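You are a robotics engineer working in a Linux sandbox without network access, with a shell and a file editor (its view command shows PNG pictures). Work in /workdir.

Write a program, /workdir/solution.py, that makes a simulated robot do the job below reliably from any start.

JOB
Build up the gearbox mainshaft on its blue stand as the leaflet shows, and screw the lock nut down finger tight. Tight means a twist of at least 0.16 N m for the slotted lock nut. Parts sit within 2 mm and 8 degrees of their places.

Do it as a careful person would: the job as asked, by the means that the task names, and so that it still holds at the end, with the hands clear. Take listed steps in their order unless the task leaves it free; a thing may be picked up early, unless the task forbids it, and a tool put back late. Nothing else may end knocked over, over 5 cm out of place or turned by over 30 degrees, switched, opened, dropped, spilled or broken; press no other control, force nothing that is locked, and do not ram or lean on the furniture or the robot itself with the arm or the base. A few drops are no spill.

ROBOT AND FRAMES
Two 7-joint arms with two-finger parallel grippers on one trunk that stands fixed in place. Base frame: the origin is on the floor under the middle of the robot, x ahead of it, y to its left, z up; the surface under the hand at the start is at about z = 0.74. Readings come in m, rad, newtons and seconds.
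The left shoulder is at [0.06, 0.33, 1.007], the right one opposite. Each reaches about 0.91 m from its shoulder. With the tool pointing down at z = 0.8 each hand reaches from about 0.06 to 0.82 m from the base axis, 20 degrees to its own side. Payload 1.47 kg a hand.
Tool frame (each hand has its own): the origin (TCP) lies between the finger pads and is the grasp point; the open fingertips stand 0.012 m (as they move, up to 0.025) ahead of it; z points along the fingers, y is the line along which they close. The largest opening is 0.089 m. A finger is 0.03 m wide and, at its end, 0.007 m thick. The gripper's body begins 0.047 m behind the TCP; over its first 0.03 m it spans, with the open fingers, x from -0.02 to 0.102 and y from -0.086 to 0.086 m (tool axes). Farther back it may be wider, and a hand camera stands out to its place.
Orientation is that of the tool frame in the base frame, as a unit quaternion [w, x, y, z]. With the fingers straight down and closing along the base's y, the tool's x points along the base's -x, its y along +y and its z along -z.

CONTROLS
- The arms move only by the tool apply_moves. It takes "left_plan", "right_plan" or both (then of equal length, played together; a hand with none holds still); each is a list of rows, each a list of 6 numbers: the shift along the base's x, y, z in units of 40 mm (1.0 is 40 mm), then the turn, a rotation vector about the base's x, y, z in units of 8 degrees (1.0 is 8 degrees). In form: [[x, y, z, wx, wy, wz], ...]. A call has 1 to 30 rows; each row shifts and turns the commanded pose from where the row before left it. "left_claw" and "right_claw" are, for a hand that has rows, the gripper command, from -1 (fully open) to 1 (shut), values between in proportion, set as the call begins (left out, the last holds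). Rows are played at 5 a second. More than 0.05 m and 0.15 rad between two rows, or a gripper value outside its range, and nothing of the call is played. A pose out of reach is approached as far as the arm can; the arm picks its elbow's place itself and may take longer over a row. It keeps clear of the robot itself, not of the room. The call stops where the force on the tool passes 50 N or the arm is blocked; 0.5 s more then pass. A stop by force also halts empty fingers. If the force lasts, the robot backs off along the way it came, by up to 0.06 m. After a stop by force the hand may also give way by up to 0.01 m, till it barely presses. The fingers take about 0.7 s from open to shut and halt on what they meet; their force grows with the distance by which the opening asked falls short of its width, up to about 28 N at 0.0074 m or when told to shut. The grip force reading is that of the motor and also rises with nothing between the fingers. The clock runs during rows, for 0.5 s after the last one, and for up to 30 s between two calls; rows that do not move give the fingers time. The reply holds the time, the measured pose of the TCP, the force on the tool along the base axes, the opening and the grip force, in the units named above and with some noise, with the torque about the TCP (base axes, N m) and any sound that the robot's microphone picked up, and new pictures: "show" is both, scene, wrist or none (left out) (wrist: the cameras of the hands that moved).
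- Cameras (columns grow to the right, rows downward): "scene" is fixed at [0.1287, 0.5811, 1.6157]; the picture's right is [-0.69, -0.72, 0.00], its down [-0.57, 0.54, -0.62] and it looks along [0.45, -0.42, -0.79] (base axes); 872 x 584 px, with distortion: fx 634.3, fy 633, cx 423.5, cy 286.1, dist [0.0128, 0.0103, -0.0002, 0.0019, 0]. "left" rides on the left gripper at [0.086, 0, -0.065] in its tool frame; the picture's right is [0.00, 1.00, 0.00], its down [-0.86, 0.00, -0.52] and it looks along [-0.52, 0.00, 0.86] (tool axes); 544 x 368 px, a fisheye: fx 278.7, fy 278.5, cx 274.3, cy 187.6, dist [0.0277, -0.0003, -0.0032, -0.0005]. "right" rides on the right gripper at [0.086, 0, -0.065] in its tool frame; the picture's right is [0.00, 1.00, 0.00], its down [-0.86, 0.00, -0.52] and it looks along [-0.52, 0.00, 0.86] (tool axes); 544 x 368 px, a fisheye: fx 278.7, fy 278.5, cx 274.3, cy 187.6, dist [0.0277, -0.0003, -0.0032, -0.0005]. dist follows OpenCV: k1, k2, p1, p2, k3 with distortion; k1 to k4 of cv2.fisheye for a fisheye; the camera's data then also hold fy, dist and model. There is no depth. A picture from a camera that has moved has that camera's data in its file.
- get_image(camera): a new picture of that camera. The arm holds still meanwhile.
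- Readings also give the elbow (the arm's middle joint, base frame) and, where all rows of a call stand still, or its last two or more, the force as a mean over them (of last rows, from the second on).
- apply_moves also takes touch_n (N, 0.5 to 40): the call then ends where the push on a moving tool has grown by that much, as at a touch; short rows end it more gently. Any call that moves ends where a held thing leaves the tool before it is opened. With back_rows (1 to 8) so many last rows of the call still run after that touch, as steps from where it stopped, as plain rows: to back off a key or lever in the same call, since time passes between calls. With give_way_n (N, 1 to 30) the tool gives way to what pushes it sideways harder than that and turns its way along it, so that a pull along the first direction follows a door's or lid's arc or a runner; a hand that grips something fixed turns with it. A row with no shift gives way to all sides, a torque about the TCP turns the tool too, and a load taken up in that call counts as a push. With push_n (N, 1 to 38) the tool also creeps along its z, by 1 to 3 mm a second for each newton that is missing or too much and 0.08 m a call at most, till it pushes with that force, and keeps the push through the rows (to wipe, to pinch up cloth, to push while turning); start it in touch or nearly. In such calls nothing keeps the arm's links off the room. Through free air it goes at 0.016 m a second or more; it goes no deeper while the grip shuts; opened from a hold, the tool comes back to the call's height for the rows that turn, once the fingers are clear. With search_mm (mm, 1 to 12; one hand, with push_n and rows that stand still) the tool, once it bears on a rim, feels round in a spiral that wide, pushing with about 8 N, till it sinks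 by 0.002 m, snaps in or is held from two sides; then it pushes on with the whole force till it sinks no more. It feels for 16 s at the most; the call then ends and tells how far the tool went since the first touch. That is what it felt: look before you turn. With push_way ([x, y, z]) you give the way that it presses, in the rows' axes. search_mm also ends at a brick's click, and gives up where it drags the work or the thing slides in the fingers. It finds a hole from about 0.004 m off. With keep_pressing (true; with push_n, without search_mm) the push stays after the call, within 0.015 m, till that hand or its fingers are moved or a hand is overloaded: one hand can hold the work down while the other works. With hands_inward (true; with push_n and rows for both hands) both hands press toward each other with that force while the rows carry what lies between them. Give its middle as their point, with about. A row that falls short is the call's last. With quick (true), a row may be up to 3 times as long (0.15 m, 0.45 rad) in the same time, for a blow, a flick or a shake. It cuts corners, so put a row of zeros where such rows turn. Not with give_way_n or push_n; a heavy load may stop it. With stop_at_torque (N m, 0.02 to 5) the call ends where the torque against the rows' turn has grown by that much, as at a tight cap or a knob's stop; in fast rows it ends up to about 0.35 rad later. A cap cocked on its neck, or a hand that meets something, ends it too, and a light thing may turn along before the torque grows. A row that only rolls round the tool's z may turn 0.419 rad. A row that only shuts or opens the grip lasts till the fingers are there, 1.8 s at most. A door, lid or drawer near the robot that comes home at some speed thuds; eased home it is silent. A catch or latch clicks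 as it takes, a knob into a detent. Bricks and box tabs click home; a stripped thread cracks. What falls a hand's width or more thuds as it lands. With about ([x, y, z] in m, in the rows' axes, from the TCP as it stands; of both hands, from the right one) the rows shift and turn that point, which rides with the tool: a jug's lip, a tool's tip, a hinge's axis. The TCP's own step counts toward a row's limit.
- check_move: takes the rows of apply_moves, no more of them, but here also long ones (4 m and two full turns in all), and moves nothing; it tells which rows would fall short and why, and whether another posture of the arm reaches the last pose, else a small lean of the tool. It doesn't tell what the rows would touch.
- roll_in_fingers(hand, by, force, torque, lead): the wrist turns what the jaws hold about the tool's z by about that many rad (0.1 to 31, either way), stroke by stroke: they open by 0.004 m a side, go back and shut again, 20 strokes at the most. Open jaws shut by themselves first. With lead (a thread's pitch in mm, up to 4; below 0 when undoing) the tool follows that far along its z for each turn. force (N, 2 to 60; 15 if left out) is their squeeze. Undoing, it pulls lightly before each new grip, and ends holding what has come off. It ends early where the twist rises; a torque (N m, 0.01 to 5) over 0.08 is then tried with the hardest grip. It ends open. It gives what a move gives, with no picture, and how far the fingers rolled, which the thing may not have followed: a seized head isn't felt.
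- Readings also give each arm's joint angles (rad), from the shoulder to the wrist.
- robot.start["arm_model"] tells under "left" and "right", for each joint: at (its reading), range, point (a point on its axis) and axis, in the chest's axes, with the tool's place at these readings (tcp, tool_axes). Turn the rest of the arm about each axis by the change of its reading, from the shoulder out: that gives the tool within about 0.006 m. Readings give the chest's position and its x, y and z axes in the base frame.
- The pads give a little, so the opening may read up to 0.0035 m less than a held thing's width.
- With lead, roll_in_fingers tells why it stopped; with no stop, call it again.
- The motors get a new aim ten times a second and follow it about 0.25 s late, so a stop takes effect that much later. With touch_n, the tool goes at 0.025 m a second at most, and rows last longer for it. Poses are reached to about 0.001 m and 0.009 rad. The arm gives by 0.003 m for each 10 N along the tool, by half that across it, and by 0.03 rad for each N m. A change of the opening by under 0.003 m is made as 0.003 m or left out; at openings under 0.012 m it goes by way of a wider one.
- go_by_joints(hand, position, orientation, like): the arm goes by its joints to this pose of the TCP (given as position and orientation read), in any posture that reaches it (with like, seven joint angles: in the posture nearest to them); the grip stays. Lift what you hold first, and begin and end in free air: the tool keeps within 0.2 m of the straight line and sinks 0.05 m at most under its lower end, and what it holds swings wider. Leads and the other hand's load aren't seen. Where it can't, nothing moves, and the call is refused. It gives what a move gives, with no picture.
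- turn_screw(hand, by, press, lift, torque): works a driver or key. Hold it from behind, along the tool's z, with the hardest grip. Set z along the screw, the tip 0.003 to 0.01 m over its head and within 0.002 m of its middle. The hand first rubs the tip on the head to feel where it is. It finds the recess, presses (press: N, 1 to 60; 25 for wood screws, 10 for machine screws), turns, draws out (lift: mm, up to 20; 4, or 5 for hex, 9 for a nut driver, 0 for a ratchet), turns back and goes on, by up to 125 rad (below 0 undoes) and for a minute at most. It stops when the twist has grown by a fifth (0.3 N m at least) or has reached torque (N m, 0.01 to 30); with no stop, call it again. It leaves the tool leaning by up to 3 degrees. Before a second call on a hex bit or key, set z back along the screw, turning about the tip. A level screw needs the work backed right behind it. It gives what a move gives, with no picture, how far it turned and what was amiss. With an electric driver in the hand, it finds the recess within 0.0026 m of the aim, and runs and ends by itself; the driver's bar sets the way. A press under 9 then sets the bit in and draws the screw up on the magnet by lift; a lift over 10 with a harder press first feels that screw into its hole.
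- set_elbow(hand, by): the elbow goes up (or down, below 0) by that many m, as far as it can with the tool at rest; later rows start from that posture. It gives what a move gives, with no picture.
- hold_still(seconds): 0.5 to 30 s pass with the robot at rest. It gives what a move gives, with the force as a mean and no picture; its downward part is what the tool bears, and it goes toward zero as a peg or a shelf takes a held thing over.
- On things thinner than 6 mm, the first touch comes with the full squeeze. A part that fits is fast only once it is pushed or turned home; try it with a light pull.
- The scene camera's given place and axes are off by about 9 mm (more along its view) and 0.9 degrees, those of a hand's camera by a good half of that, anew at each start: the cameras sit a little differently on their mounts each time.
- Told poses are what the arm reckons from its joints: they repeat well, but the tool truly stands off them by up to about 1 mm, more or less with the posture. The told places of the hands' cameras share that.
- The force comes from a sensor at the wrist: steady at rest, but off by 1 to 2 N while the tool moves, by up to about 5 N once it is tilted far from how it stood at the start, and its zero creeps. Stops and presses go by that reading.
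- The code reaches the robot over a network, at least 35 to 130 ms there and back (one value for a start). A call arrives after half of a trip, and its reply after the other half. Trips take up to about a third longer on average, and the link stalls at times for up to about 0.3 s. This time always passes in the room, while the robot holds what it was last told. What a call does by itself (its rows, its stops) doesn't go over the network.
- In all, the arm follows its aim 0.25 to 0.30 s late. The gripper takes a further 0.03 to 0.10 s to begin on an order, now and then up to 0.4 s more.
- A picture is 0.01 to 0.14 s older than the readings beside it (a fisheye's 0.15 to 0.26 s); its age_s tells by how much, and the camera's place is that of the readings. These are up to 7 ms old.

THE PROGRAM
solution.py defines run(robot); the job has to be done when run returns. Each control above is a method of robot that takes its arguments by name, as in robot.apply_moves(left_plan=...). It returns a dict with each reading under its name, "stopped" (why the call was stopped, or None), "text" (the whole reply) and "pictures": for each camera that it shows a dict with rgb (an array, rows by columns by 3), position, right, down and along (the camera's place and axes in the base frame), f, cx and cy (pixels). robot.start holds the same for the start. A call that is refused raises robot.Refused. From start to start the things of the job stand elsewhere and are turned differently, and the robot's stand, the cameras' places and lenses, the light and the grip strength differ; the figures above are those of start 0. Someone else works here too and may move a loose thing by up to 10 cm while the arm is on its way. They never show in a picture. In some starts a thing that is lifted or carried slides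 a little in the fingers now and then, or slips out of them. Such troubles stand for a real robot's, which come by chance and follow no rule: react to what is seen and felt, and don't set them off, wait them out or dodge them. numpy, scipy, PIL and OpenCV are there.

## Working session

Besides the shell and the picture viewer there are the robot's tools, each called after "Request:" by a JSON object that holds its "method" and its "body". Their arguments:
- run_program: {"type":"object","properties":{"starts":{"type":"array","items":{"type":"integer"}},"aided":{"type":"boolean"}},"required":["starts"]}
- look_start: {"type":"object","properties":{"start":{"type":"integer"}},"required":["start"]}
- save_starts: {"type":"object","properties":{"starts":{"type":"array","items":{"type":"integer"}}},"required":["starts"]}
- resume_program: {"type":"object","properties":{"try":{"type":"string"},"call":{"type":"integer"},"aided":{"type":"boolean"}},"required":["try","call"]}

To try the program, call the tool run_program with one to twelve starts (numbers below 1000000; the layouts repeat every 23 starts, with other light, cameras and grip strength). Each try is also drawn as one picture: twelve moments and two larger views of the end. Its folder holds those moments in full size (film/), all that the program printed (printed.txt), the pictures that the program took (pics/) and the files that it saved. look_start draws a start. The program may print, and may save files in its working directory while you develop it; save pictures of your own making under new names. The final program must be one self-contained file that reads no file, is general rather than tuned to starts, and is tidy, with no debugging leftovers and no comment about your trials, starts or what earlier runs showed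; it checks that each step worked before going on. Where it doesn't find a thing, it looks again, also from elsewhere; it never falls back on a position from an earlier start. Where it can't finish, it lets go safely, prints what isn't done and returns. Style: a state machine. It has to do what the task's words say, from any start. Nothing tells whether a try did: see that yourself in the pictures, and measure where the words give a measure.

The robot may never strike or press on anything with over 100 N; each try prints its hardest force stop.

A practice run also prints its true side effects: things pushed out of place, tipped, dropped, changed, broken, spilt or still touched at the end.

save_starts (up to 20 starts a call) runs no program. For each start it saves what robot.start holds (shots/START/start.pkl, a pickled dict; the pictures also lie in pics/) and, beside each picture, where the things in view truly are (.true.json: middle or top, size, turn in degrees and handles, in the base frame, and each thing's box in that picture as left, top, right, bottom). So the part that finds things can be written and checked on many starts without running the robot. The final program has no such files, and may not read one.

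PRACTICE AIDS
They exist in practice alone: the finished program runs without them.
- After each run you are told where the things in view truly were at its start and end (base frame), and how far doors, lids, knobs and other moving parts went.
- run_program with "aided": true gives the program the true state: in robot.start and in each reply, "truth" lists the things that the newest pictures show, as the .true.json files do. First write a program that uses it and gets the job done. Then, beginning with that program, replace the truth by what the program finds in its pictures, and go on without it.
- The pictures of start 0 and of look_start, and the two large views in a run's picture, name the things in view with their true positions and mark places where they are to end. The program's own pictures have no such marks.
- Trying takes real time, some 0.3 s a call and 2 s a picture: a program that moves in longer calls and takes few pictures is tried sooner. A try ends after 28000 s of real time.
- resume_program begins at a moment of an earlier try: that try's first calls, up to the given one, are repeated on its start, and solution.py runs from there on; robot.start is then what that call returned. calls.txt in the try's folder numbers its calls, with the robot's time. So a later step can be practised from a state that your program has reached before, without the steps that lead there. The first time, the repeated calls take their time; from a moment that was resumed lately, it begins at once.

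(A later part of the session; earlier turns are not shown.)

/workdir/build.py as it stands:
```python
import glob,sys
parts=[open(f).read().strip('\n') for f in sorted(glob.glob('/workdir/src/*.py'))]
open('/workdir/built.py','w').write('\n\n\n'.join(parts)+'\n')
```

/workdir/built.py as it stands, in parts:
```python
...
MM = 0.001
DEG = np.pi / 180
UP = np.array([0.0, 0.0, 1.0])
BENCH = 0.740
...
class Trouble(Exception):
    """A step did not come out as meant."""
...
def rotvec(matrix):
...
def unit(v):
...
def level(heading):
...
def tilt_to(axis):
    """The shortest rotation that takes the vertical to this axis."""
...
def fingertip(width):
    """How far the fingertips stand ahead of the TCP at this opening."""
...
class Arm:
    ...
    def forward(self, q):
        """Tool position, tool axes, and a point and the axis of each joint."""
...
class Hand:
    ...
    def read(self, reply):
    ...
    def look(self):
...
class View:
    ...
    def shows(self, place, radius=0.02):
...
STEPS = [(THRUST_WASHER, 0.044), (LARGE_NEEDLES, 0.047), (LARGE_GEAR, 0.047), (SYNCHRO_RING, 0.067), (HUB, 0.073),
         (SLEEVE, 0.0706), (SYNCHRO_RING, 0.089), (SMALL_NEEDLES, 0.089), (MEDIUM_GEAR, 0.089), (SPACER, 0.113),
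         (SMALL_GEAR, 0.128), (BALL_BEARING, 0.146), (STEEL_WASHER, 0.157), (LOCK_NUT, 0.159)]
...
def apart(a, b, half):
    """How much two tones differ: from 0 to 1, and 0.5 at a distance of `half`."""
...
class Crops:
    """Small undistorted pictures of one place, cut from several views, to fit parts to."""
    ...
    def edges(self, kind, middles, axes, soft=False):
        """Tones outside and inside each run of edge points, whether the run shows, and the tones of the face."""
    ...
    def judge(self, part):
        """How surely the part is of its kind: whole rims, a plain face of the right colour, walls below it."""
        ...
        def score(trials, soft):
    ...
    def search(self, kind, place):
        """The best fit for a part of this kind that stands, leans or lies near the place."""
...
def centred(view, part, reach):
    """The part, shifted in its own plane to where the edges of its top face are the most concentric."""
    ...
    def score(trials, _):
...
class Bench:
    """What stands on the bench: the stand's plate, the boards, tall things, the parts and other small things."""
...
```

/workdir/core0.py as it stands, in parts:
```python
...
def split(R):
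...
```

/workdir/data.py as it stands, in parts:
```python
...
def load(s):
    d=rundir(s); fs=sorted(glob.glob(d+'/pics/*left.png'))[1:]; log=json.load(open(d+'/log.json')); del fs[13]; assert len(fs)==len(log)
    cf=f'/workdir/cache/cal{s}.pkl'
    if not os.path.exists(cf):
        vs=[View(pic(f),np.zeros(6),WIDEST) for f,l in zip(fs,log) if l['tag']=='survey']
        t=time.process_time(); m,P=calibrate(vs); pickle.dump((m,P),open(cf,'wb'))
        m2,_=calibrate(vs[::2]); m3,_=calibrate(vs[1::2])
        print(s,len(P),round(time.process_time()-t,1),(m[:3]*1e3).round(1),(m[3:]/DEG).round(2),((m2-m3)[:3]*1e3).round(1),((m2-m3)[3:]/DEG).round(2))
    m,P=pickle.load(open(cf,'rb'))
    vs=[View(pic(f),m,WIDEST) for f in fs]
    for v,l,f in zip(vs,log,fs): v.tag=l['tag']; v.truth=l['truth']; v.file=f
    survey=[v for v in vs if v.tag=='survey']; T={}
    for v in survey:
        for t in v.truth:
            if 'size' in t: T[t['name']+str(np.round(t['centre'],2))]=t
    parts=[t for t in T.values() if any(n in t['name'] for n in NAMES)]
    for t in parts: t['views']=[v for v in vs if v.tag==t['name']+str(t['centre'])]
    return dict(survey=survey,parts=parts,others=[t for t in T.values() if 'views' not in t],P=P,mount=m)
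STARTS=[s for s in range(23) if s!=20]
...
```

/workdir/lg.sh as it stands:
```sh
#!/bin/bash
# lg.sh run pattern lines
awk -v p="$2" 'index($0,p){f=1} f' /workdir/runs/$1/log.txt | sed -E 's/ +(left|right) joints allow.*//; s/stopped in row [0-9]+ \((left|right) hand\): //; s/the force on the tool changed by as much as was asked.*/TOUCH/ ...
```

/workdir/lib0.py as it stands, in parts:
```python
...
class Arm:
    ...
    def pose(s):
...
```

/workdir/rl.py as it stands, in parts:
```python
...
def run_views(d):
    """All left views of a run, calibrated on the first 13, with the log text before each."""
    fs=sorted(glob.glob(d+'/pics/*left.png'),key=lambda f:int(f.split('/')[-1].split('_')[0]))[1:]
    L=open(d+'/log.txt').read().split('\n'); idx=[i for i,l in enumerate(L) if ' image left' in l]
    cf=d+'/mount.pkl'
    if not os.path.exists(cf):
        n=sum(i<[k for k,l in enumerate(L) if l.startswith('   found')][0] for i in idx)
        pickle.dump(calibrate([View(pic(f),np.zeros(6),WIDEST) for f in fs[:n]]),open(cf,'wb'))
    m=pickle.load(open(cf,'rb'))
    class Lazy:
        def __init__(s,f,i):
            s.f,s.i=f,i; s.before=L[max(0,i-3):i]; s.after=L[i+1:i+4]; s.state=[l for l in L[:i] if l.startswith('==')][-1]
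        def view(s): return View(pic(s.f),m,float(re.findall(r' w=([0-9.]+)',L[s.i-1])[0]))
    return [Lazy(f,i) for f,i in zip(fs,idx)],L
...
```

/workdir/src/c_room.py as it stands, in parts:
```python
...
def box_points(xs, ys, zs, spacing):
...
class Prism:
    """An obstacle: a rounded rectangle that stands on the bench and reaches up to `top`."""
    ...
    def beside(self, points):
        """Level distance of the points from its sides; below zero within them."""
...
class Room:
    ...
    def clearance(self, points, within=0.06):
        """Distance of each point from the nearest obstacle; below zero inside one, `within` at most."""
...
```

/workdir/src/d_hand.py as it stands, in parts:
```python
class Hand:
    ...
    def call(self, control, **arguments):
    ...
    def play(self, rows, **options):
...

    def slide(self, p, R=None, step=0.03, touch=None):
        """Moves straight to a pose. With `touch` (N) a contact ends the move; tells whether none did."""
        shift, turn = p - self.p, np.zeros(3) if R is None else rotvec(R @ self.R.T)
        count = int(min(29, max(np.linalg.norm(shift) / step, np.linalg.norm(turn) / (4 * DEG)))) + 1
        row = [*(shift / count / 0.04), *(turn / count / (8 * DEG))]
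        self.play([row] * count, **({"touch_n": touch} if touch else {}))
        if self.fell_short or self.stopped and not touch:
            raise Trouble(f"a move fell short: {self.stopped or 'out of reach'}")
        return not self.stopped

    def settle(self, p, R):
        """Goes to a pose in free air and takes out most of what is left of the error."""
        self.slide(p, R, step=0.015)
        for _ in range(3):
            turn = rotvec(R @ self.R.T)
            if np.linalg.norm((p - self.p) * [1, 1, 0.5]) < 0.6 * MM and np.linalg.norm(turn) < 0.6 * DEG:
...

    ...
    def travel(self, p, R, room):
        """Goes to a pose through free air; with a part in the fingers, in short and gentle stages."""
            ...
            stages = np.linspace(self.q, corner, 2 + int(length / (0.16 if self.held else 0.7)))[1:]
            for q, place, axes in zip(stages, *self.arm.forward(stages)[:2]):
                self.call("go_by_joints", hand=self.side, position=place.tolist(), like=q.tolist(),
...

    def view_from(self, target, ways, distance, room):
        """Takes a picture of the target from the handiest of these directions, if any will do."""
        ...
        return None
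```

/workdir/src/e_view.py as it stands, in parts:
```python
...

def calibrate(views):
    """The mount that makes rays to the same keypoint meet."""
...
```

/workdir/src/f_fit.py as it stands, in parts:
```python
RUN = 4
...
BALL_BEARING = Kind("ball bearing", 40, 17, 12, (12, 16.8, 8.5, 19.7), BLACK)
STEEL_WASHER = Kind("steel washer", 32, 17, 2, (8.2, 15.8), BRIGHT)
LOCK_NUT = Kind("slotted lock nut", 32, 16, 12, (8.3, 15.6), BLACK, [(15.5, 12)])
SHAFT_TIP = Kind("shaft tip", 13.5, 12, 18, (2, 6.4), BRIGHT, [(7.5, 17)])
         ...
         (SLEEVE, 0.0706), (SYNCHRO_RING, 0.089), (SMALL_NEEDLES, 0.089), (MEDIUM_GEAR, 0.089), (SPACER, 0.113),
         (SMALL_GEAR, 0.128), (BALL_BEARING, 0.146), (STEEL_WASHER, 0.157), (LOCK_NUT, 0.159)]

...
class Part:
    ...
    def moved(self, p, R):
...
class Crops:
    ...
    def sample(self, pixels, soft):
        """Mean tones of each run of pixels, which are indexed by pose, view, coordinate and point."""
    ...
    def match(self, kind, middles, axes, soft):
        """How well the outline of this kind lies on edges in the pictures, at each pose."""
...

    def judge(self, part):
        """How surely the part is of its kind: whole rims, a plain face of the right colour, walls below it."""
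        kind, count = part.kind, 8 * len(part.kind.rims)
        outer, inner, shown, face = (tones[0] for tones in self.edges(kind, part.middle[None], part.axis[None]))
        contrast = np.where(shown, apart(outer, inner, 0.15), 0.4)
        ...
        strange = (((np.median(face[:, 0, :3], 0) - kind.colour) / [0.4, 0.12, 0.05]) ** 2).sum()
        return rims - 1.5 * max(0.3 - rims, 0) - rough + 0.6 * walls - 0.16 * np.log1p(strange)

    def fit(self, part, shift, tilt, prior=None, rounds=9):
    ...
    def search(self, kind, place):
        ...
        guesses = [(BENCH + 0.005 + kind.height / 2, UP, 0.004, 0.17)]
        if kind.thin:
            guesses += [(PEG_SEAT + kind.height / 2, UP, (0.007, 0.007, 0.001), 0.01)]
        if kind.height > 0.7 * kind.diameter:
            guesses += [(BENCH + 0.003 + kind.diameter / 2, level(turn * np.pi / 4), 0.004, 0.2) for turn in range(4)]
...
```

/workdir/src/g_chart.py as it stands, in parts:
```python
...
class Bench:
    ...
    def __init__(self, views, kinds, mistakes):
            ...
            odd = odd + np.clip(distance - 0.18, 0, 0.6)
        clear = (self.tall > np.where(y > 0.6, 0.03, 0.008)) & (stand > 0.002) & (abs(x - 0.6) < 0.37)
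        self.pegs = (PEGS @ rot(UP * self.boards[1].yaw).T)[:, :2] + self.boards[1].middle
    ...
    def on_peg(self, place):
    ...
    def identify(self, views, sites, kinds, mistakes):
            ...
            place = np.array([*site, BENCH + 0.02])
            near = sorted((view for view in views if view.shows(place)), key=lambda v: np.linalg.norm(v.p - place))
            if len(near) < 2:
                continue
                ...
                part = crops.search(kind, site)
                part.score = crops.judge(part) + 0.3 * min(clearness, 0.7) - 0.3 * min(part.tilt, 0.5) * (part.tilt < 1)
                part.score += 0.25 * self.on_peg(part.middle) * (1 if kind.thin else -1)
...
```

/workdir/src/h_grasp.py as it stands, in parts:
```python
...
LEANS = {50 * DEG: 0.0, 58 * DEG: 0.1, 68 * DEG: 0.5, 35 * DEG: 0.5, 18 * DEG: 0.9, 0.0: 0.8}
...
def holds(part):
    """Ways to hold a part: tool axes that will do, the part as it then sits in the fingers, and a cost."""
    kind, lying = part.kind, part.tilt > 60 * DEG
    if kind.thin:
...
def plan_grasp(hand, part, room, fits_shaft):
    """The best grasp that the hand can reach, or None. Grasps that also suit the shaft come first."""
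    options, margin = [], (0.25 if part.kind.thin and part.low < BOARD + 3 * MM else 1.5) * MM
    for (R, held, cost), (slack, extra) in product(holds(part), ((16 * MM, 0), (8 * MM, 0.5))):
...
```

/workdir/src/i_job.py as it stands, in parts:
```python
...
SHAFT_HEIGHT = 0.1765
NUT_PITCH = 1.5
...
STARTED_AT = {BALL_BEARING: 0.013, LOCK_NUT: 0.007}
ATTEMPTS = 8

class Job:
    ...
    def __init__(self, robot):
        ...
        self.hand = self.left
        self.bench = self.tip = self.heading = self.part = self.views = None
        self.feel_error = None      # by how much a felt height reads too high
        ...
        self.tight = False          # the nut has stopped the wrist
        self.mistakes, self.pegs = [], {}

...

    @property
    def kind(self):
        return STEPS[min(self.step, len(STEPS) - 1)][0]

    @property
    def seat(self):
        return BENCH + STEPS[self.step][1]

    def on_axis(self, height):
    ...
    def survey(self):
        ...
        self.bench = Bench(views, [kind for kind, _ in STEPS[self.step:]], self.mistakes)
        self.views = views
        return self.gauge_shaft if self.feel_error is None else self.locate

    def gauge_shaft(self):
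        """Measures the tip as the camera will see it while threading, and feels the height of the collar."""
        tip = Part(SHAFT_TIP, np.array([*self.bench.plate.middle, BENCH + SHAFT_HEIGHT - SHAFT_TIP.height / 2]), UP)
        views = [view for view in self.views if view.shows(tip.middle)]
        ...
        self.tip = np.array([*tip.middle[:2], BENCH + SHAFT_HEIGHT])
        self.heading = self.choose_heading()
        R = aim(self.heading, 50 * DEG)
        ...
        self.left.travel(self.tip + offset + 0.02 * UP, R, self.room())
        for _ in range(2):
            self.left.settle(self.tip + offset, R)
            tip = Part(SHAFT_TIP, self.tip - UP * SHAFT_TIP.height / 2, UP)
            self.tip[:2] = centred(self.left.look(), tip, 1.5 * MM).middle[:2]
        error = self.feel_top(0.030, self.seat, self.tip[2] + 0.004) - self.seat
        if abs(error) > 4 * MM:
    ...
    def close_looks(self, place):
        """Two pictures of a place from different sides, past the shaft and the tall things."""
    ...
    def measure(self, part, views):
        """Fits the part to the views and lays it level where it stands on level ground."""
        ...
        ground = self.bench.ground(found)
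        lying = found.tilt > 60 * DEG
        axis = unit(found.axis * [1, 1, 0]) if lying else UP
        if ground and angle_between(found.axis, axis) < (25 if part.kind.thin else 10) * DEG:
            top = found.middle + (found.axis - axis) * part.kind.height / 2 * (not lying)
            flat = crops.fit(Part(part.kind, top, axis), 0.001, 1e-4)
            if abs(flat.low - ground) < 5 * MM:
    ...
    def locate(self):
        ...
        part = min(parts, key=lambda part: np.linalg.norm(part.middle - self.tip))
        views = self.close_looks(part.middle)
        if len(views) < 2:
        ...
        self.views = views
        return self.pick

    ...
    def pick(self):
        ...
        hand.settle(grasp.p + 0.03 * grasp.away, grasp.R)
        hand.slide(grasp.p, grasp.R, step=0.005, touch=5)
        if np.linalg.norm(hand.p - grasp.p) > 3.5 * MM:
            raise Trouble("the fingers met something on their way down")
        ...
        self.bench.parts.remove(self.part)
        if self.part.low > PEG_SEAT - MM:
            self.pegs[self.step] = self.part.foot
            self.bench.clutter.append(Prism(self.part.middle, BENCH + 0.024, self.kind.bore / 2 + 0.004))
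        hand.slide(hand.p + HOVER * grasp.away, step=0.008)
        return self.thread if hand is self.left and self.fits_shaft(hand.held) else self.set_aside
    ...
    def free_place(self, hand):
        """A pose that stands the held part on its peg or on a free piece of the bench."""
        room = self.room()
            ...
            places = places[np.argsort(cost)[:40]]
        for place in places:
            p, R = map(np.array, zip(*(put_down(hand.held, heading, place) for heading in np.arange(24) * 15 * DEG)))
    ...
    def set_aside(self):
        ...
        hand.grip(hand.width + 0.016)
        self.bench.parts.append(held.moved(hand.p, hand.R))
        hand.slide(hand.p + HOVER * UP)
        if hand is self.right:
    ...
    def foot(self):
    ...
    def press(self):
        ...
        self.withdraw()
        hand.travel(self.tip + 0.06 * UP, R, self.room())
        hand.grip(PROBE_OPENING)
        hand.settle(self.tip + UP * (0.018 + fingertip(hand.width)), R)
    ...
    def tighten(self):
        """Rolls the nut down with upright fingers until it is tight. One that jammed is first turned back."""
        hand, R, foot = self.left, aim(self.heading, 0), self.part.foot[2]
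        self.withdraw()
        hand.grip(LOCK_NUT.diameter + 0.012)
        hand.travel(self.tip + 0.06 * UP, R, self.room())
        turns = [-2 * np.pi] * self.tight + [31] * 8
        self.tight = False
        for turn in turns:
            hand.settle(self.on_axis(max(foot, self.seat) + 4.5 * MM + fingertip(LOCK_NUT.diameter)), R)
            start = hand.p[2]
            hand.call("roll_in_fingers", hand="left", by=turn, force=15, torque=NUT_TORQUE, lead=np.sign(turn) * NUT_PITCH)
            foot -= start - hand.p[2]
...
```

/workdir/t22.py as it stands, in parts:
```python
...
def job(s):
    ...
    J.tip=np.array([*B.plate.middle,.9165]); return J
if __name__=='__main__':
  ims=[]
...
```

View /workdir/v/m.jpg

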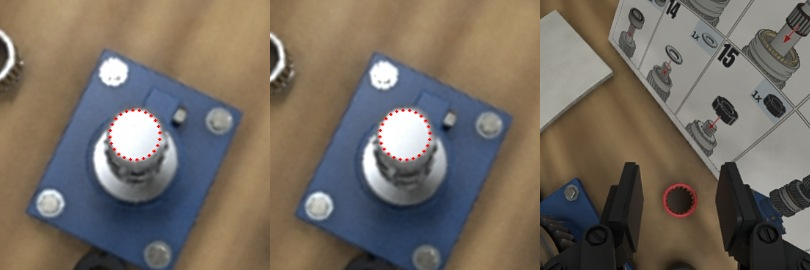

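```bash
cd /workdir; cat > feat.py <<'E'
"""Caches per-view features of every (site, kind) fit of first surveys."""
from rl import *
import built
ALL=[k for k,_ in STEPS]; KN=list(dict.fromkeys(ALL))
def features(crops,part):
    kind,count=part.kind,8*len(part.kind.rims)
    outer,inner,shown,face=(t[0] for t in crops.edges(kind,part.middle[None],part.axis[None]))
    return dict(contrast=apart(outer,inner,.15),shown=shown,rough=apart(np.hstack([outer[:,:8],inner[:,8:16]]),face,.15),face=face[:,0,:3],
        facing=abs(unit(crops.eyes-part.middle)@part.axis),dist=np.linalg.norm(crops.eyes-part.middle,axis=1),match=part.score,kind=KN.index(kind),middle=part.middle,axis=part.axis,judge=crops.judge(part))
def first_survey(d):
    if os.path.exists(d+'/log.json'): return load(int(d.split('start')[-1]))['survey']
    V,L=run_views(d); n=[k for k,l in enumerate(L) if l.startswith('   found')][0]
    return [v.view() for v in V if v.i<n]
def layout_truth(s):
    s%=23; f=f'cache/truth{s}.pkl'
    if not os.path.exists(f): pickle.dump([{k:t[k] for k in ('name','centre','tilt','yaw')} for t in load(s)['parts']],open(f,'wb'))
    return pickle.load(open(f,'rb'))
def dirs():
    return [d for d in sorted(glob.glob('runs/01[89]_start*')+glob.glob('runs/02*_start*')) if int(d.split('start')[-1])%23!=20 and (os.path.exists(d+'/log.json') or os.path.exists(d+'/log.txt') and '   found' in open(d+'/log.txt').read())]
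if __name__=='__main__':
    def identify(self,views,sites,kinds,mistakes):
        self.fits=[]
        for site,clearness in sites:
            place=np.array([*site,BENCH+.02]); near=sorted((v for v in views if v.shows(place)),key=lambda v:np.linalg.norm(v.p-place))
            if len(near)<2: continue
            crops=Crops(near[:5],place)
            for kind in KN: self.fits.append({**features(crops,crops.search(kind,site)),'site':site,'clear':clearness})
        return []
    Bench.identify=identify
    for d in dirs()[int(sys.argv[1])::2]:
        f='cache/feat_'+d.split('/')[-1]+'.pkl'
        if os.path.exists(f): continue
        B=Bench(first_survey(d),ALL,[]); pickle.dump(dict(fits=B.fits,pegs=B.pegs,plate=B.plate.middle,truth=layout_truth(int(d.split('start')[-1]))),open(f,'wb'))
E
(nohup python3 feat.py 0 > o1.txt 2>&1 &); (nohup python3 feat.py 1 > o2.txt 2>&1 &); sleep 5; cat o1.txt; ./lg.sh 023_start32 '== thread step 11' 200 215 | grep -v -E 'hold_s|image|go_by' | sed -E "s/'push_way'.*'d':/d/; s/ T=\[[^]]*\]//; s/'about': \[[^]]*\], //" | head -40
```

```text
== thread step 11 ball bearing attempts 0 t=792 cpu=49 real=997
  #548 t=797.9 [0.0, 0.0, -23.5], 'n': 3} -> p=[0.6412 0.1353 0.9576] w=0.0392 F=[0.2 0.3 1.1] 
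   before  [-0.0127  0.      0.0216] [ 0.7613 -0.     -0.6484]
   in hand ball bearing at [0.6386 0.1274 0.9341] tilt 0.1 score 0.33 | err [-0.4 -0.6  0.1] true tilt 0 yaw 158.0 held [-0.0127  0.0011  0.0217] [ 0.7614 -0.0002 -0.6483]
  #551 t=800.2 [0.9, -0.3, -0.0, -0.1, -0.1, 0.2], 'n': 1} -> p=[0.6418 0.1348 0.9575] w=0.0392 F=[0.3 0.3 0.9] 
  #552 t=802.0 {'touch_n': 5, 'd': [0.0, 0.0, -26.3], 'n': 6} -> p=[0.6425 0.1351 0.944 ] w=0.0392 F=[0.4 0.  1.6] TOUCH
  #553 t=803.9 {'give_way_n': 2, 'push_n': 10, d [0.0, 0.0, 0.0, 0.0, 0.0, 13.0], 'n': 6} -> p=[0.6404 0.135
  #554 t=805.8 {'give_way_n': 2, 'push_n': 10, d [0.0, 0.0, 0.0, 0.0, 0.0, 13.0], 'n': 6} -> p=[0.638  0.1
  #555 t=807.7 {'give_way_n': 2, 'push_n': 10, d [0.0, 0.0, 0.0, 0.0, 0.0, -13.0], 'n': 6} -> p=[0.6394 0.1349
  #556 t=809.6 {'give_way_n': 2, 'push_n': 10, d [0.0, 0.0, 0.0, 0.0, 0.0, -13.0], 'n': 6} -> p=[0.6411 0.1
  #557 t=811.5 {'give_way_n': 2, 'push_n': 10, d [0.0, 0.0, 0.0, 0.0, 0.0, 13.0], 'n': 6} -> p=[0.6396 0.1348
  #558 t=813.4 {'give_way_n': 2, 'push_n': 10, d [0.0, 0.0, 0.0, 0.0, 0.0, 13.0], 'n': 6} -> p=[0.6377 0.134
  #559 t=815.3 {'give_way_n': 2, 'push_n': 10, d [0.0, 0.0, 0.0, 0.0, 0.0, -13.0], 'n': 6} -> p=[0.6394 0.13
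  #560 t=817.2 {'give_way_n': 2, 'push_n': 10, d [0.0, 0.0, 0.0, 0.0, 0.0, -13.0], 'n': 6} -> p=[0.6413 0.1
   foot over seat 18.7 True
  #561 t=818.7 {'left_claw': -0.2432432432432432, 'd': [0.0, 0.0, 0.0], 'n': 1} -> p=[0.6412 0.1349 0.9343] w=0.0554 F=[0.2 0.4 1.5] 
== press step 11 ball bearing attempts 0 t=819 cpu=49 real=1035
  #562 t=819.8 [0.0, 0.0, 43.0], 'n': 2} -> p=[0.64   0.135  0.9715] w=0.0554 F=[0.3 0.2 1.3] 
  #565 t=824.1 {'left_claw': 0.5382882882882882, 'd': [0.0, 0.0, 0.0], 'n': 1} -> p=[0.6393 0.1269 0.9764] w=0.0205 F=[-0.5 -0.1  0. ] 
  #566 t=825.2 [0.2, 0.1, -17.0, -0.1, -0.1, -0.0], 'n': 2} -> p=[0.6393 0.1266 0.9597] w=0.0205 F=[-0.6  0.   0.1] 
  #567 t=827.1 {'touch_n': 5, 'd': [0.2, 0.4, -48.8, -0.1, -0.1, -0.0], 'n': 10} -> p=[0.64   0.1273 0.9422] w=0.0205 F=[-1.2 -0.1  0.8] TOUCH
  #568 t=829.0 {'push_n': 18, 'd': [0.0, 0.0, 0.0, 0.0, 0.0, 24.0], 'n': 6} -> p=[0.6408 0.1273 0.935 ] w=0.0209 F=[-3.6  1.9 12.8] 
  #569 t=830.9 {'push_n': 24, 'd': [0.0, 0.0, 0.0, 0.0, 0.0, -24.0], 'n': 6} -> p=[0.6418 0.1258 0.9236] w=0.0212 F=[-4.5 -0.1 19.5] 
  #570 t=832.8 {'push_n': 30, 'd': [0.0, 0.0, 0.0, 0.0, 0.0, 24.0], 'n': 6} -> p=[0.6427 0.1292 0.9235] w=0.0220 F=[-8.8  6.6 29.5] 
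  #571 t=834.7 {'push_n': 36, 'd': [0.0, 0.0, 0.0, 0.0, 0.0, -24.0], 'n': 6} -> p=[0.6426 0.124  0.9238] w=0.0220 F=[-7.9  0.5 34.4] 
  #572 t=835.9 [0.0, 0.0, 52.9], 'n': 2} -> p=[0.6398 0.1264 0.9493] w=0.0205 F=[-0.5 -0.1  0.1] 
== check step 11 ball bearing attempts 0 t=836 cpu=49 real=1065
  #576 t=840.8 [0.0, 0.0, 0.0], 'n': 1} -> p=[0.642  0.1427 0.976 ] w=0.0205 F=[0.8 0.3 1.9] 
  #577 t=841.7 [0.3, -0.1, -10.1, -0.2, 0.0, -0.2], 'n': 1} -> p=[0.6427 0.143  0.9668] w=0.0205 F=[0.9 0.1 2. ] 
  #578 t=842.6 [-0.3, -0.3, -0.6, 0.2, 0.0, 0.2], 'n': 1} -> p=[0.642  0.1413 0.9655] w=0.0205 F=[0.5 0.2 2.2] 
  #579 t=843.5 [0.2, 0.9, 0.3, -0.0, -0.0, -0.0], 'n': 1} -> p=[0.6426 0.1431 0.9653] w=0.0205 F=[0.7 0.4 1.8] 
  #580 t=844.4 [-0.2, -0.3, 0.4, 0.0, -0.1, 0.0], 'n': 1} -> p=[0.6424 0.1429 0.9661] w=0.0205 F=[0.6 0.4 1.9] 
  #581 t=845.3 {'left_claw': 0.5382882882882882, 'd': [0.0, 0.0, 0.0], 'n': 1} -> p=[0.6424 0.143  0.9664] w=0.0205 F=[0.6 0.5 1.8] 
  #582 t=848.2 {'touch_n': 8, 'd': [-0.1, -0.4, -49.0, 0.0, -0.1, 0.1], 'n': 10} -> p=[0.6429 0.1424 0.923 ] w=0.0205 F=[0.7 0.  2.7] TOUCH
  #583 t=849.4 [0.0, 0.0, 52.9], 'n': 2} -> p=[0.642  0.1428 0.9753] w=0.0205 F=[0.8 0.2 1.5] 
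== locate step 12 steel washer attempts 0 t=849 cpu=49 real=1076
  #584 t=851.1 {'left_claw': -1.0, 'd': [0.0, 0.0, 0.0], 'n': 1} -> p=[0.6423 0.1424 0.9757] w=0.0889 F=[0.6 0.4 1.7] 
   measure steel washer at [ 0.5244 -0.1178  0.759 ] tilt 0.0 score 0.37 | err [-0.6  0.2  0. ] true tilt 0 yaw -90.0
== pick step 12 steel washer attempts 0 t=858 cpu=50 real=1084
   grasp left lean 50 open 0.048 cost 0.13 p [ 0.5252 -0.1098  0.7822] y [-1.   0.1 -0. ]
```

```bash
cd /workdir; python3 - <<'E'
def sub(p,*pairs):
    s=open(p).read()
    for a,b in pairs:
        assert s.count(a)==1,(p,a,s.count(a))
        s=s.replace(a,b)
    open(p,'w').write(s)
def between(p,a,b):
    s=open(p).read(); i=s.index(a); return s[i:s.index(b,i)]
p='src/d_hand.py'
sub(p,(between(p,'    def slide(','    def settle('),'''    def jump(self, q, p, R):
        self.call("go_by_joints", hand=self.side, position=p.tolist(), like=q.tolist(),
                  orientation=np.roll(Rotation.from_matrix(R).as_quat(), 1).tolist())
        if self.stopped:
            raise Trouble(f"stopped on the way: {self.stopped}")

    def slide(self, p, R=None, step=0.03, touch=None):
        """Moves straight to a pose. With `touch` (N), a contact that is met twice in one place ends the move."""
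        R = self.R if R is None else R
        for repeat in range(4):
            start, shift, turn = self.p, p - self.p, rotvec(R @ self.R.T)
            count = int(min(29, max(np.linalg.norm(shift) / step, np.linalg.norm(turn) / (4 * DEG)))) + 1
            row = [*(shift / count / 0.04), *(turn / count / (8 * DEG))]
            self.play([row] * count, **({"touch_n": touch} if touch else {}))
            if self.fell_short:
                self.jump(self.q, self.p, self.R)
                raise Trouble("a move went out of reach")
            if self.stopped and not touch and "left the tool" not in self.stopped:
                raise Trouble(f"a move was stopped: {self.stopped}")
            if np.linalg.norm(p - self.p) < 2.5 * MM or repeat and np.linalg.norm(self.p - start) < MM:
                break

'''),
(between(p,'            for q, place, axes in zip(stages','    def view_from'),'''            for stage in zip(stages, *self.arm.forward(stages)[:2]):
                self.jump(*stage)

'''))
p='src/f_fit.py'
sub(p,('"steel washer", 32, 17, 2,','"steel washer", 32, 17, 2.5,'),('(STEEL_WASHER, 0.157), (LOCK_NUT, 0.159)','(STEEL_WASHER, 0.158), (LOCK_NUT, 0.1605)'),
('''    @property
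    def gripped(self):''','''    @property
    def lies_flat(self):
        """Whether it is too thin and too low for the fingertips to pass below it."""
        return self.kind.thin and self.low < BOARD + 4 * MM

    @property
    def gripped(self):'''))
p='src/h_grasp.py'
sub(p,('''    if kind.thin:
        ways = [(lean, -3 * MM, cost) for lean, cost in LEANS.items()] + [(0.0, 0.5 * MM, 2.0)]
''','''    if part.lies_flat:
        ways = [(lean, 0.6 * MM, LEANS[lean]) for lean in (50 * DEG, 58 * DEG, 0.0)]
    elif kind.thin:
        ways = [(lean, -3 * MM, cost) for lean, cost in LEANS.items()]
'''),("(0.25 if part.kind.thin and part.low < BOARD + 3 * MM else 1.5) * MM","(0.25 if part.lies_flat else 1.5) * MM"))
p='src/i_job.py'
sub(p,(between(p,'        tip = Part(SHAFT_TIP, np.array','        self.heading = self.choose'),'''        self.tip = np.array([*self.bench.plate.middle, BENCH + SHAFT_HEIGHT])
'''),
("self.bench = self.tip = self.heading = self.part = self.views = None","self.bench = self.tip = self.heading = self.part = self.survey_views = self.views = None"),
("self.mistakes, self.pegs = [], {}","self.mistakes = []          # parts that were not found where the survey had put them"),
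("        self.views = views\n        return self.gauge_shaft","        self.survey_views = views\n        return self.gauge_shaft"),
(between(p,'        views = self.close_looks(part.middle)','        return self.pick'),'''        self.views = (self.close_looks(part.middle) + nearest(self.survey_views, part.middle))[:2]
        self.measure(part, self.views)
'''),
("        hand.slide(grasp.p, grasp.R, step=0.005, touch=5)\n","        hand.slide(grasp.p - 2 * MM * UP * self.part.lies_flat, grasp.R, step=0.005, touch=5)\n"),
('''        if self.part.low > PEG_SEAT - MM:
            self.pegs[self.step] = self.part.foot
            self.bench.clutter.append(Prism(self.part.middle, BENCH + 0.024, self.kind.bore / 2 + 0.004))
''','''        if self.bench.on_peg(self.part.middle):
            self.bench.clutter.append(Prism(self.part.middle, BENCH + 0.024, self.kind.bore / 2 + 0.004))
'''),
(between(p,'        """A pose that stands the held part on its peg','        for place in places:'),'''        """A pose that puts the held part on a free piece of the bench."""
        room = self.room()
        places = box_points((0.34, 0.54), self.tip[1] + np.array([-0.3, 0.3]), (BENCH, BENCH), 0.02)
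        cost = np.linalg.norm(places - [0.44, self.tip[1], BENCH], axis=1) - 6 * room.clearance(places, 0.08)
        places = places[np.argsort(cost)[:40]]
'''),
("        self.bench.parts.append(held.moved(hand.p, hand.R))\n","        part = held.moved(hand.p, hand.R)\n        self.bench.parts.append(part.moved(UP * (BENCH - part.low), np.eye(3)))\n"),
("        hand, R, foot = self.left, aim(self.heading, 0), self.part.foot[2]\n","        hand, foot = self.left, self.part.foot[2]\n"),
("        hand.travel(self.tip + 0.06 * UP, R, self.room())\n        turns","        hand.travel(self.tip + 0.06 * UP, aim(self.heading, 0), self.room())\n        turns"),
("            hand.settle(self.on_axis(max(foot, self.seat) + 4.5 * MM + fingertip(LOCK_NUT.diameter)), R)\n","            R = tilt_to(-hand.R[:, 2]).T @ hand.R\n            hand.settle(self.on_axis(max(foot, self.seat) + 4.5 * MM + fingertip(LOCK_NUT.diameter)), R)\n"),
("turns = [-2 * np.pi] * self.tight + [31] * 8","turns = [-6] * self.tight + [31] * 8"),("lead=np.sign(turn) * NUT_PITCH","lead=NUT_PITCH if turn > 0 else -NUT_PITCH"),
("ATTEMPTS = 8","ATTEMPTS = 10"))
p='src/e_view.py'
sub(p,('def calibrate(views):','''def nearest(views, place):
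    """The views that show a place, the closest first."""
    return sorted((view for view in views if view.shows(place)), key=lambda view: np.linalg.norm(view.p - place))


def calibrate(views):'''))
p='src/g_chart.py'
sub(p,("            near = sorted((view for view in views if view.shows(place)), key=lambda v: np.linalg.norm(v.p - place))\n","            near = nearest(views, place)\n"),("(abs(x - 0.6) < 0.37)","(x > 0.23) & (x < 0.92)"))
E
sleep 540; ls cache/feat_* | wc -l; cat o1.txt o2.txt
```

```text
48
```

```bash
cd /workdir; python3 build.py; cat > ev.py <<'E'
from feat import *
D={f[11:-4]:pickle.load(open(f,'rb')) for f in sorted(glob.glob('cache/feat_*.pkl'))}
def terms(f):
    k=KN[f['kind']]; n=8*len(k.rims); c=np.where(f['shown'],f['contrast'],.4)
    rims=np.sort(c[:,:n].reshape(len(c),-1,8))[...,:3].mean((1,2))
    walls=c[:,n:].mean(1)-.6 if len(k.skirts) else 0*rims
    rough=np.where(f['shown'][:,:16],f['rough'],.5).mean(1)
    strange=(((np.median(f['face'],0)-k.colour)/[.4,.12,.05])**2).sum()
    return rims,walls,rough,strange
def label(d,f):
    t=min(d['truth'],key=lambda t:np.linalg.norm((f['middle']-t['centre'])[:2]))
    e=np.linalg.norm((f['middle']-t['centre'])[:2])
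    return 1 if e<.008 and t['name']==KN[f['kind']].name else (-1 if e<.03 and t['name']==KN[f['kind']].name else 0)
def tilt(f): return np.arccos(min(1,abs(f['axis'][2])))
def peg(d,f): return float(np.linalg.norm(d['pegs']-f['middle'][:2],axis=1).min()<.012)
def base(d,f):
    t=tilt(f); return f['judge']+.3*min(f['clear'],.7)-.3*min(t,.5)*(t<1)+.25*peg(d,f)*(1 if KN[f['kind']].thin else -1)
def assess(score,verbose=True,thr=.12):
    out=[];allm=[]
    for n,d in D.items():
        fs=sorted(((score(d,f),i) for i,f in enumerate(d['fits'])),reverse=True); groups=[]
        for s,i in fs:
            f=d['fits'][i]; g=next((g for g in groups if np.linalg.norm((g[None][1]['middle']-f['middle'])[:2])<.026),None)
            if g is None: groups.append(g:={None:(s,f)})
            g.setdefault(f['kind'],(s,f))
        K=[KN.index(k) for k in ALL]; S=np.array([[g[k][0] if k in g else -9 for g in groups] for k in K]); r,c=linear_sum_assignment(-S); tot=S[r,c].sum()
        for i,j in zip(r,c):
            f=groups[j][K[i]][1]; S2=S.copy(); S2[np.array(K)==K[i],j]=-9; m=tot-S2[linear_sum_assignment(-S2)].sum(); ok=label(d,f)==1; allm.append(m if ok else -m)
            if not ok or m<thr: out.append(f'{n}:{KN[K[i]].name[:14]} {"ok" if ok else "WRONG"} {m:.2f}'+('' if ok else str(f['middle'].round(2))))
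    if verbose: print('; '.join(out))
    allm=np.array(allm); print('wrong',(allm<0).sum(),'margins',np.percentile(allm,[1,2,5,10,50]).round(2))
if __name__=='__main__':
    E=np.array([np.array(d['plate'])-[.640,round((d['plate'][1]-.027)/.05)*.05+.027] for d in D.values()])*1e3; print('plate err',E.mean(0),E.std(0),abs(E).max(0))
    print('missing sites',[(n,t['name']) for n,d in D.items() for t in d['truth'] if not any(label(d,f)==1 and np.linalg.norm((f['middle']-t['centre'])[:2])<.008 for f in d['fits'])])
    assess(base)
E
python3 ev.py
```

```text
plate err [-0.461  0.228] [1.    0.858] [3.072 2.41 ]
missing sites []
023_start34:large needle b ok 0.02
wrong 0 margins [0.22 0.24 0.28 0.35 0.71]
```

```bash
cd /workdir; cat > t25.py <<'E'
from ev import *
rows=[]
for n,d in D.items():
    for f in d['fits']:
        if tilt(f)>1:
            r,w,ro,st=terms(f); rows.append((label(d,f),base(d,f),n,KN[f['kind']].name[:5],f['match'],f['clear'],r,w,ro,st,f['facing'],f['middle']))
rows.sort(key=lambda r:-r[1])
for r in [r for r in rows if r[0]==1][:6]+[r for r in rows if r[0]==0 and r[3]=='large'][:8]:
    print(r[0],'%.2f'%r[1],r[2],r[3],'m%.2f c%.2f'%r[4:6],'rims',r[6].round(2),'walls',r[7].round(2),'rough',r[8].round(2),'st %.1f'%r[9],'fac',r[10].round(1),r[11].round(2))
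E
python3 t25.py; cat > t26.py <<'E'
from feat import *
rnd=np.random.default_rng(0); out=[]
for d in dirs():
    if not os.path.exists(d+'/log.txt'): continue
    V,L=run_views(d); vs=[v for v in V if 'gauge' in v.state]; t=[l for l in L if l.startswith('   tip')]
    if not t: continue
    y=float(t[0].split('[')[1].split()[1]); tip=np.array([.640,round((y-.027)/.05)*.05+.027,.9165]); v=vs[-1].view()
    R=[]
    for k in range(6):
        p=Part(SHAFT_TIP,tip+.0035*level(k+rnd.random())-UP*.009,UP); R.append((centred(v,p,2.5*MM).middle-tip)[:2]*1e3)
    R=np.array(R); m=np.median(R,0); out.append((m.round(1).tolist(),int((np.linalg.norm(R-m,axis=1)>.4).sum())))
print(out)
E
python3 t26.py
```

```text
1 0.17 023_start36 small m0.23 c1.02 rims [0.7  0.66 0.68 0.52 0.59] walls [0.11 0.08 0.07 0.08 0.06] rough [0.64 0.64 0.71 0.63 0.65] st 0.4 fac [0.2 0.2 0.4 0.  0.1] [0.71 0.26 0.75]
1 -0.03 019_start13 small m0.16 c0.96 rims [0.66 0.58 0.66 0.62 0.58] walls [ 0.05  0.04 -0.01  0.08  0.  ] rough [0.63 0.62 0.71 0.61 0.65] st 3.3 fac [0.1 0.2 0.4 0.  0.1] [0.71 0.25 0.75]
1 -0.22 018_start11 large m0.08 c0.93 rims [0.35 0.64 0.41 0.46 0.44] walls [-0.03 -0.12  0.03  0.03 -0.14] rough [0.56 0.63 0.55 0.63 0.61] st 4.3 fac [0.3 0.1 0.6 0.3 0.1] [0.56 0.06 0.76]
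1 -0.24 023_start34 large m0.05 c0.91 rims [0.38 0.64 0.42 0.55 0.53] walls [-0.05 -0.19  0.02 -0.03 -0.18] rough [0.54 0.6  0.59 0.65 0.63] st 5.4 fac [0.3 0.1 0.6 0.3 0.1] [0.56 0.06 0.76]
0 -0.01 019_start14 large m0.05 c0.99 rims [0.4  0.37 0.34 0.19 0.49] walls [-0.1  -0.03 -0.11 -0.19 -0.12] rough [0.43 0.41 0.41 0.55 0.49] st 0.4 fac [0.2 0.3 0.3 0.3 0.8] [0.5  0.18 0.76]
0 -0.05 021_start10 large m0.08 c0.96 rims [0.42 0.4  0.43 0.47] walls [-0.04 -0.03 -0.32 -0.25] rough [0.5  0.46 0.54 0.44] st 1.0 fac [0.  0.2 0.6 0.7] [0.78 0.13 0.76]
0 -0.07 018_start10 large m0.08 c0.97 rims [0.44 0.39 0.45 0.45] walls [-0.03 -0.03 -0.35 -0.21] rough [0.56 0.51 0.52 0.44] st 1.0 fac [0.  0.2 0.6 0.7] [0.78 0.13 0.76]
0 -0.09 021_start33 large m0.09 c0.96 rims [0.42 0.32 0.47 0.47] walls [-0.06 -0.02 -0.35 -0.26] rough [0.53 0.54 0.49 0.53] st 0.8 fac [0.1 0.3 0.7 0.8] [0.77 0.13 0.76]
0 -0.10 021_start33 large m-0.06 c0.56 rims [0.19 0.09 0.76] walls [-0.22 -0.04 -0.38] rough [0.36 0.13 0.61] st 1.1 fac [0.3 0.2 0.1] [0.95 0.43 0.76]
0 -0.12 018_start2 large m0.07 c1.01 rims [0.43 0.37 0.53 0.33 0.59] walls [-0.03 -0.18 -0.04 -0.24 -0.31] rough [0.59 0.49 0.51 0.62 0.48] st 1.5 fac [0.2 0.2 0.  0.6 0.8] [0.44 0.14 0.76]
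0 -0.13 018_start5 large m-0.00 c0.92 rims [0.5  0.06 0.51 0.17 0.22] walls [-0.17 -0.12 -0.23 -0.16 -0.16] rough [0.59 0.51 0.53 0.38 0.46] st 0.2 fac [0.  0.6 0.1 0.3 0. ] [0.75 0.17 0.76]
0 -0.15 019_start22 large m0.05 c0.89 rims [0.73 0.69 0.07 0.43] walls [-0.43 -0.36 -0.15 -0.34] rough [0.59 0.57 0.46 0.5 ] st 1.1 fac [0.1 0.  0.5 0. ] [0.55 0.29 0.76]
[([-0.6, 0.4], 0), ([-0.4, 0.1], 0), ([-0.5, 0.8], 0), ([-0.3, 0.1], 0), ([0.1, 0.5], 0), ([-0.5, 0.7], 0), ([-0.3, 1.4], 0), ([-0.1, 0.5], 0), ([-1.2, 0.4], 0), ([-0.5, 1.3], 0), ([-0.2, 0.1], 0), ([-0.3, 0.9], 0), ([-0.4, -0.1], 0), ([-0.3, 0.6], 0), ([0.3, 0.6], 0), ([-0.4, 0.9], 0), ([-0.7, -0.7], 6), ([-0.3, 1.3], 0), ([-0.8, 1.4], 0), ([-0.4, 0.5], 0), ([-0.3, 0.3], 0), ([-1.3, 0.4], 0), ([-0.5, 0.0], 0), ([-0.2, 0.6], 0), ([-0.0, 1.0], 0)]
```

```bash
cd /workdir; python3 - <<'E'
exec(open('/dev/stdin').read()) if 0 else None
open('ed.py','w').write('''def sub(p,*pairs):
    s=open(p).read()
    for a,b in pairs:
        assert s.count(a)==1,(p,a,s.count(a))
        s=s.replace(a,b)
    open(p,'w').write(s)
def between(p,a,b):
    s=open(p).read(); i=s.index(a); return s[i:s.index(b,i)]
''')
from ed import *
p='src/f_fit.py'
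sub(p,('''    def judge(self, part):
        """How surely the part is of its kind: whole rims, a plain face of the right colour, walls below it."""
        kind, count = part.kind, 8 * len(part.kind.rims)
''','''    def ribs(self, part):
        """How plainly the wall of a part shows stripes along its axis, as the rollers of a needle bearing do."""
        aside = unit(np.cross(part.axis, self.eyes - part.middle))[:, None, None]
        turn, along = np.meshgrid(np.linspace(-0.85, 0.85, 28), np.linspace(-0.34, 0.34, 4 * RUN), indexing="ij")
        wall = np.cos(turn)[..., None] * np.cross(aside, part.axis) + np.sin(turn)[..., None] * aside
        points = part.middle + wall * part.kind.diameter / 2 + along[..., None] * part.kind.height * part.axis
        pixels = self.lenses @ (points.reshape(len(aside), -1, 3) - self.eyes[:, None]).transpose(0, 2, 1)
        shade = self.sample(np.float32(pixels[None, :, :2] / pixels[None, :, 2:]), False)[..., 0].reshape(-1, 28, 4)
        stripes = shade[:, 4:] + shade[:, :-4] - 2 * shade[:, 2:-2]
        even, uneven = stripes.mean(2).std(1), stripes.std(2).mean(1)
        return np.mean(even / (even + uneven + 0.1))

    def judge(self, part):
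        """How surely the part is of its kind: whole rims, a plain face of the right colour, walls below it."""
        kind, count = part.kind, 8 * len(part.kind.rims)
'''))
E
python3 build.py; cat > t27.py <<'E'
from ev import *
for n in ('018_start11','023_start34','019_start13','023_start36','019_start14','021_start10'):
    d=D[n]; vs=first_survey('runs/'+n); R=[]
    for f in d['fits']:
        if tilt(f)>1:
            p=Part(KN[f['kind']],f['middle'],f['axis']); pl=np.array([*f['site'],BENCH+.02]); R.append((label(d,f),round(float(Crops(nearest(vs,pl)[:5],pl).ribs(p)),2),round(float(base(d,f)),2),p.middle[:2].round(2)))
    R.sort(key=lambda r:-r[1]); print(n,*R[:6])
for s,nm in ((11,'large needle'),(13,'small needle')):
    t=[t for t in load(s)['parts'] if nm in t['name']][0]; c=np.array(t['centre']); k=[k for k in KN if nm in k.name][0]
    for q in c,c+[.0,.045,0]:
        cr=Crops(t['views'],q); p=cr.search(k,q); print(p.tilt/DEG,cr.ribs(p),cr.judge(p))
E
python3 t27.py
```

```text
018_start11 (1, 0.57, -0.22, array([0.56, 0.06])) (0, 0.57, -0.64, array([0.56, 0.06])) (0, 0.31, -0.51, array([0.62, 0.23])) (0, 0.27, -0.87, array([0.47, 0.04])) (0, 0.21, -0.73, array([ 0.53, -0.16])) (0, 0.2, -1.24, array([0.51, 0.2 ]))
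023_start34 (1, 0.52, -0.24, array([0.56, 0.06])) (0, 0.51, -0.64, array([0.56, 0.06])) (0, 0.3, -0.21, array([0.62, 0.25])) (0, 0.25, -0.68, array([0.51, 0.15])) (0, 0.24, -0.37, array([ 0.41, -0.13])) (0, 0.23, -0.61, array([0.62, 0.25]))
019_start13 (1, 0.65, -0.03, array([0.71, 0.25])) (0, 0.61, -0.55, array([0.71, 0.26])) (0, 0.51, -0.58, array([ 0.64, -0.43])) (0, 0.42, -0.66, array([ 0.39, -0.06])) (0, 0.3, -0.78, array([0.56, 0.54])) (0, 0.29, -0.45, array([0.57, 0.54]))
023_start36 (1, 0.74, 0.17, array([0.71, 0.26])) (0, 0.63, -0.5, array([0.71, 0.26])) (0, 0.44, -1.22, array([0.74, 0.73])) (0, 0.37, -0.64, array([0.56, 0.54])) (0, 0.32, -0.8, array([0.43, 0.4 ])) (0, 0.29, -0.73, array([0.7 , 0.59]))
019_start14 (0, 0.31, -0.91, array([ 0.74, -0.43])) (0, 0.3, -0.01, array([0.5 , 0.18])) (0, 0.28, -0.39, array([0.76, 0.35])) (0, 0.28, -0.72, array([0.93, 0.35])) (0, 0.27, -0.58, array([0.44, 0.13])) (0, 0.26, -0.89, array([0.76, 0.35]))
021_start10 (0, 0.37, -0.37, array([0.62, 0.29])) (0, 0.34, -0.82, array([0.44, 0.35])) (0, 0.27, -0.79, array([0.62, 0.29])) (0, 0.26, -0.05, array([0.78, 0.13])) (0, 0.22, -0.84, array([0.53, 0.33])) (0, 0.22, -1.28, array([0.54, 0.33]))
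93.03177794977442 0.7226436 -0.310130129931386
120.57741901840302 0.30179095 -0.6130153305446868
85.8371343320848 0.74707603 -0.07875807500088894
81.18822706078983 0.19368364 -0.9026119320668925
```

```bash
cd /workdir; python3 - <<'E'
from ed import *
sub('src/f_fit.py',("        return rims - 1.5 * max(0.3 - rims, 0) - rough + 0.6 * walls - 0.16 * np.log1p(strange)\n","        rollers = 1.3 * (self.ribs(part) - 0.3) if part.lying else 0\n        return rims - 1.5 * max(0.3 - rims, 0) - rough + 0.6 * walls - 0.16 * np.log1p(strange) + rollers\n"),
('''    @property
    def low(self):''','''    @property
    def lying(self):
        return 60 * DEG < self.tilt < 120 * DEG

    @property
    def low(self):'''))
sub('src/h_grasp.py',("kind, lying = part.kind, part.tilt > 60 * DEG","kind, lying = part.kind, part.lying"))
sub('src/g_chart.py',("0.3 * min(part.tilt, 0.5) * (part.tilt < 1)","0.3 * min(part.tilt, 0.5) * (not part.lying)"))
p='src/i_job.py'
sub(p,("        lying = found.tilt > 60 * DEG\n        axis = unit(found.axis * [1, 1, 0]) if lying else UP\n","        axis = unit(found.axis * [1, 1, 0]) if found.lying else UP\n"),("* (not lying)\n","* (not found.lying)\n"),
(between(p,'        for _ in range(2):\n            self.left.settle(self.tip','        error = self.feel_top'),'''        for _ in range(4):
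            self.left.settle(self.tip + offset, R)
            tip = Part(SHAFT_TIP, self.tip - UP * SHAFT_TIP.height / 2, UP)
            self.tip[:2] = centred(self.left.look(), tip, 2.5 * MM).middle[:2]
            if np.linalg.norm((self.tip - tip.middle)[:2]) < 0.4 * MM:
                break
'''))
E
python3 build.py; cat > t28.py <<'E'
from feat import *
from t22 import job
R={}
for s in STARTS[int(sys.argv[1])::2]:
    d=load(s); J=job(s)
    for t in d['parts']:
        if len(t['views'])<2 or s==0: continue
        k=[k for k in KN if k.name==t['name']][0]; c=np.array(t['centre']); p=min((p for p in J.bench.parts if p.kind is k),key=lambda p:np.linalg.norm(p.middle-c))
        if np.linalg.norm(p.middle-c)>.01: p=Part(k,c+.002,UP); J.bench.parts.append(p)
        J.mistakes=[p]; J.measure(p,t['views']); f=J.part; cr=Crops(t['views'],f.middle); e=(f.middle-c)*1e3
        o=dict(s=s,j=cr.judge(f),m=cr.match(k,f.middle[None],f.axis[None],False)[0],e=e,dt=min(f.tilt/DEG,180-f.tilt/DEG)-t['tilt'],tt=t['tilt'],empty=[])
        for q in c+[.05,.04,0],c-[.04,.05,0]:
            if all(np.linalg.norm(q-t2['centre'])>.045 for t2 in d['parts']) and J.bench.plate.beside(q)>.02: cr=Crops(t['views'],q); g=cr.search(k,q); o['empty'].append((cr.judge(g),g.score))
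        R.setdefault(k.name,[]).append(o)
pickle.dump(R,open(f'cache/R{sys.argv[1]}.pkl','wb'))
E
cat > t29.py <<'E'
from data import *
A,B=[pickle.load(open(f'cache/R{i}.pkl','rb')) for i in (0,1)]
for k in A:
    R=A[k]+B[k]; E=np.array([e for o in R for e in o['empty']])
    print(f'{k[:18]:18}','true j',np.sort([o['j'] for o in R])[:3].round(2),'m',np.sort([o['m'] for o in R])[:3].round(2),'| empty j',np.sort(E[:,0])[-3:].round(2),'m',np.sort(E[:,1])[-3:].round(2),[(o['s'],o['e'].round().tolist(),round(o['dt']),o['tt']) for o in R if abs(o['e']).max()>2.4 or abs(o['dt'])>5])
E
(python3 t28.py 0 & python3 t28.py 1; wait); python3 t29.py
```

```text
bronze thrust wash true j [-0.29 -0.12 -0.11] m [0.38 0.42 0.42] | empty j [-0.56 -0.31 -0.27] m [-0.13  0.25  0.26] []
large gear         true j [-0.2   0.    0.01] m [0.21 0.26 0.27] | empty j [-0.85 -0.81 -0.72] m [-0.07 -0.07 -0.05] []
brass synchro ring true j [-0.28 -0.19 -0.18] m [0.22 0.28 0.31] | empty j [-0.41 -0.32 -0.24] m [0.19 0.25 0.26] [(4, [-1.0, 1.0, -4.0], 7, 0), (14, [0.0, 1.0, -4.0], 6, 0), (18, [0.0, -1.0, -3.0], 7, 0), (3, [-1.0, 1.0, -4.0], 6, 0), (11, [-0.0, 1.0, -3.0], 8, 0)]
splined hub        true j [0.18 0.18 0.2 ] m [0.41 0.41 0.42] | empty j [-0.62 -0.58 -0.54] m [-0.01 -0.01  0.01] []
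grooved sleeve     true j [-0.42 -0.02  0.09] m [0.03 0.21 0.25] | empty j [-0.9  -0.83 -0.83] m [-0.09 -0.08 -0.08] []
small needle beari true j [-0.13 -0.13 -0.11] m [0.25 0.36 0.37] | empty j [-0.96 -0.94 -0.92] m [-0.14 -0.13 -0.13] []
medium gear        true j [-0.02  0.04  0.1 ] m [0.28 0.31 0.31] | empty j [-0.8  -0.79 -0.62] m [-0.06  0.02  0.09] []
black spacer       true j [0.11 0.17 0.19] m [0.33 0.38 0.38] | empty j [-0.68 -0.68 -0.52] m [-0.08 -0.07  0.04] []
small gear         true j [-0.    0.01  0.03] m [0.3  0.32 0.34] | empty j [-0.63 -0.58 -0.45] m [-0.01  0.05  0.08] []
ball bearing       true j [0.   0.03 0.12] m [0.29 0.36 0.36] | empty j [-0.56 -0.47 -0.44] m [-0.09 -0.08 -0.08] []
steel washer       true j [-0.22 -0.05 -0.02] m [0.08 0.2  0.22] | empty j [-0.25 -0.24 -0.21] m [0.03 0.04 0.16] []
large needle beari true j [-0.05  0.03  0.07] m [0.1  0.24 0.27] | empty j [-0.48 -0.47 -0.33] m [0.02 0.04 0.04] []
slotted lock nut   true j [0.06 0.1  0.14] m [0.33 0.34 0.36] | empty j [-0.85 -0.75 -0.63] m [-0.15 -0.08 -0.  ] []
```

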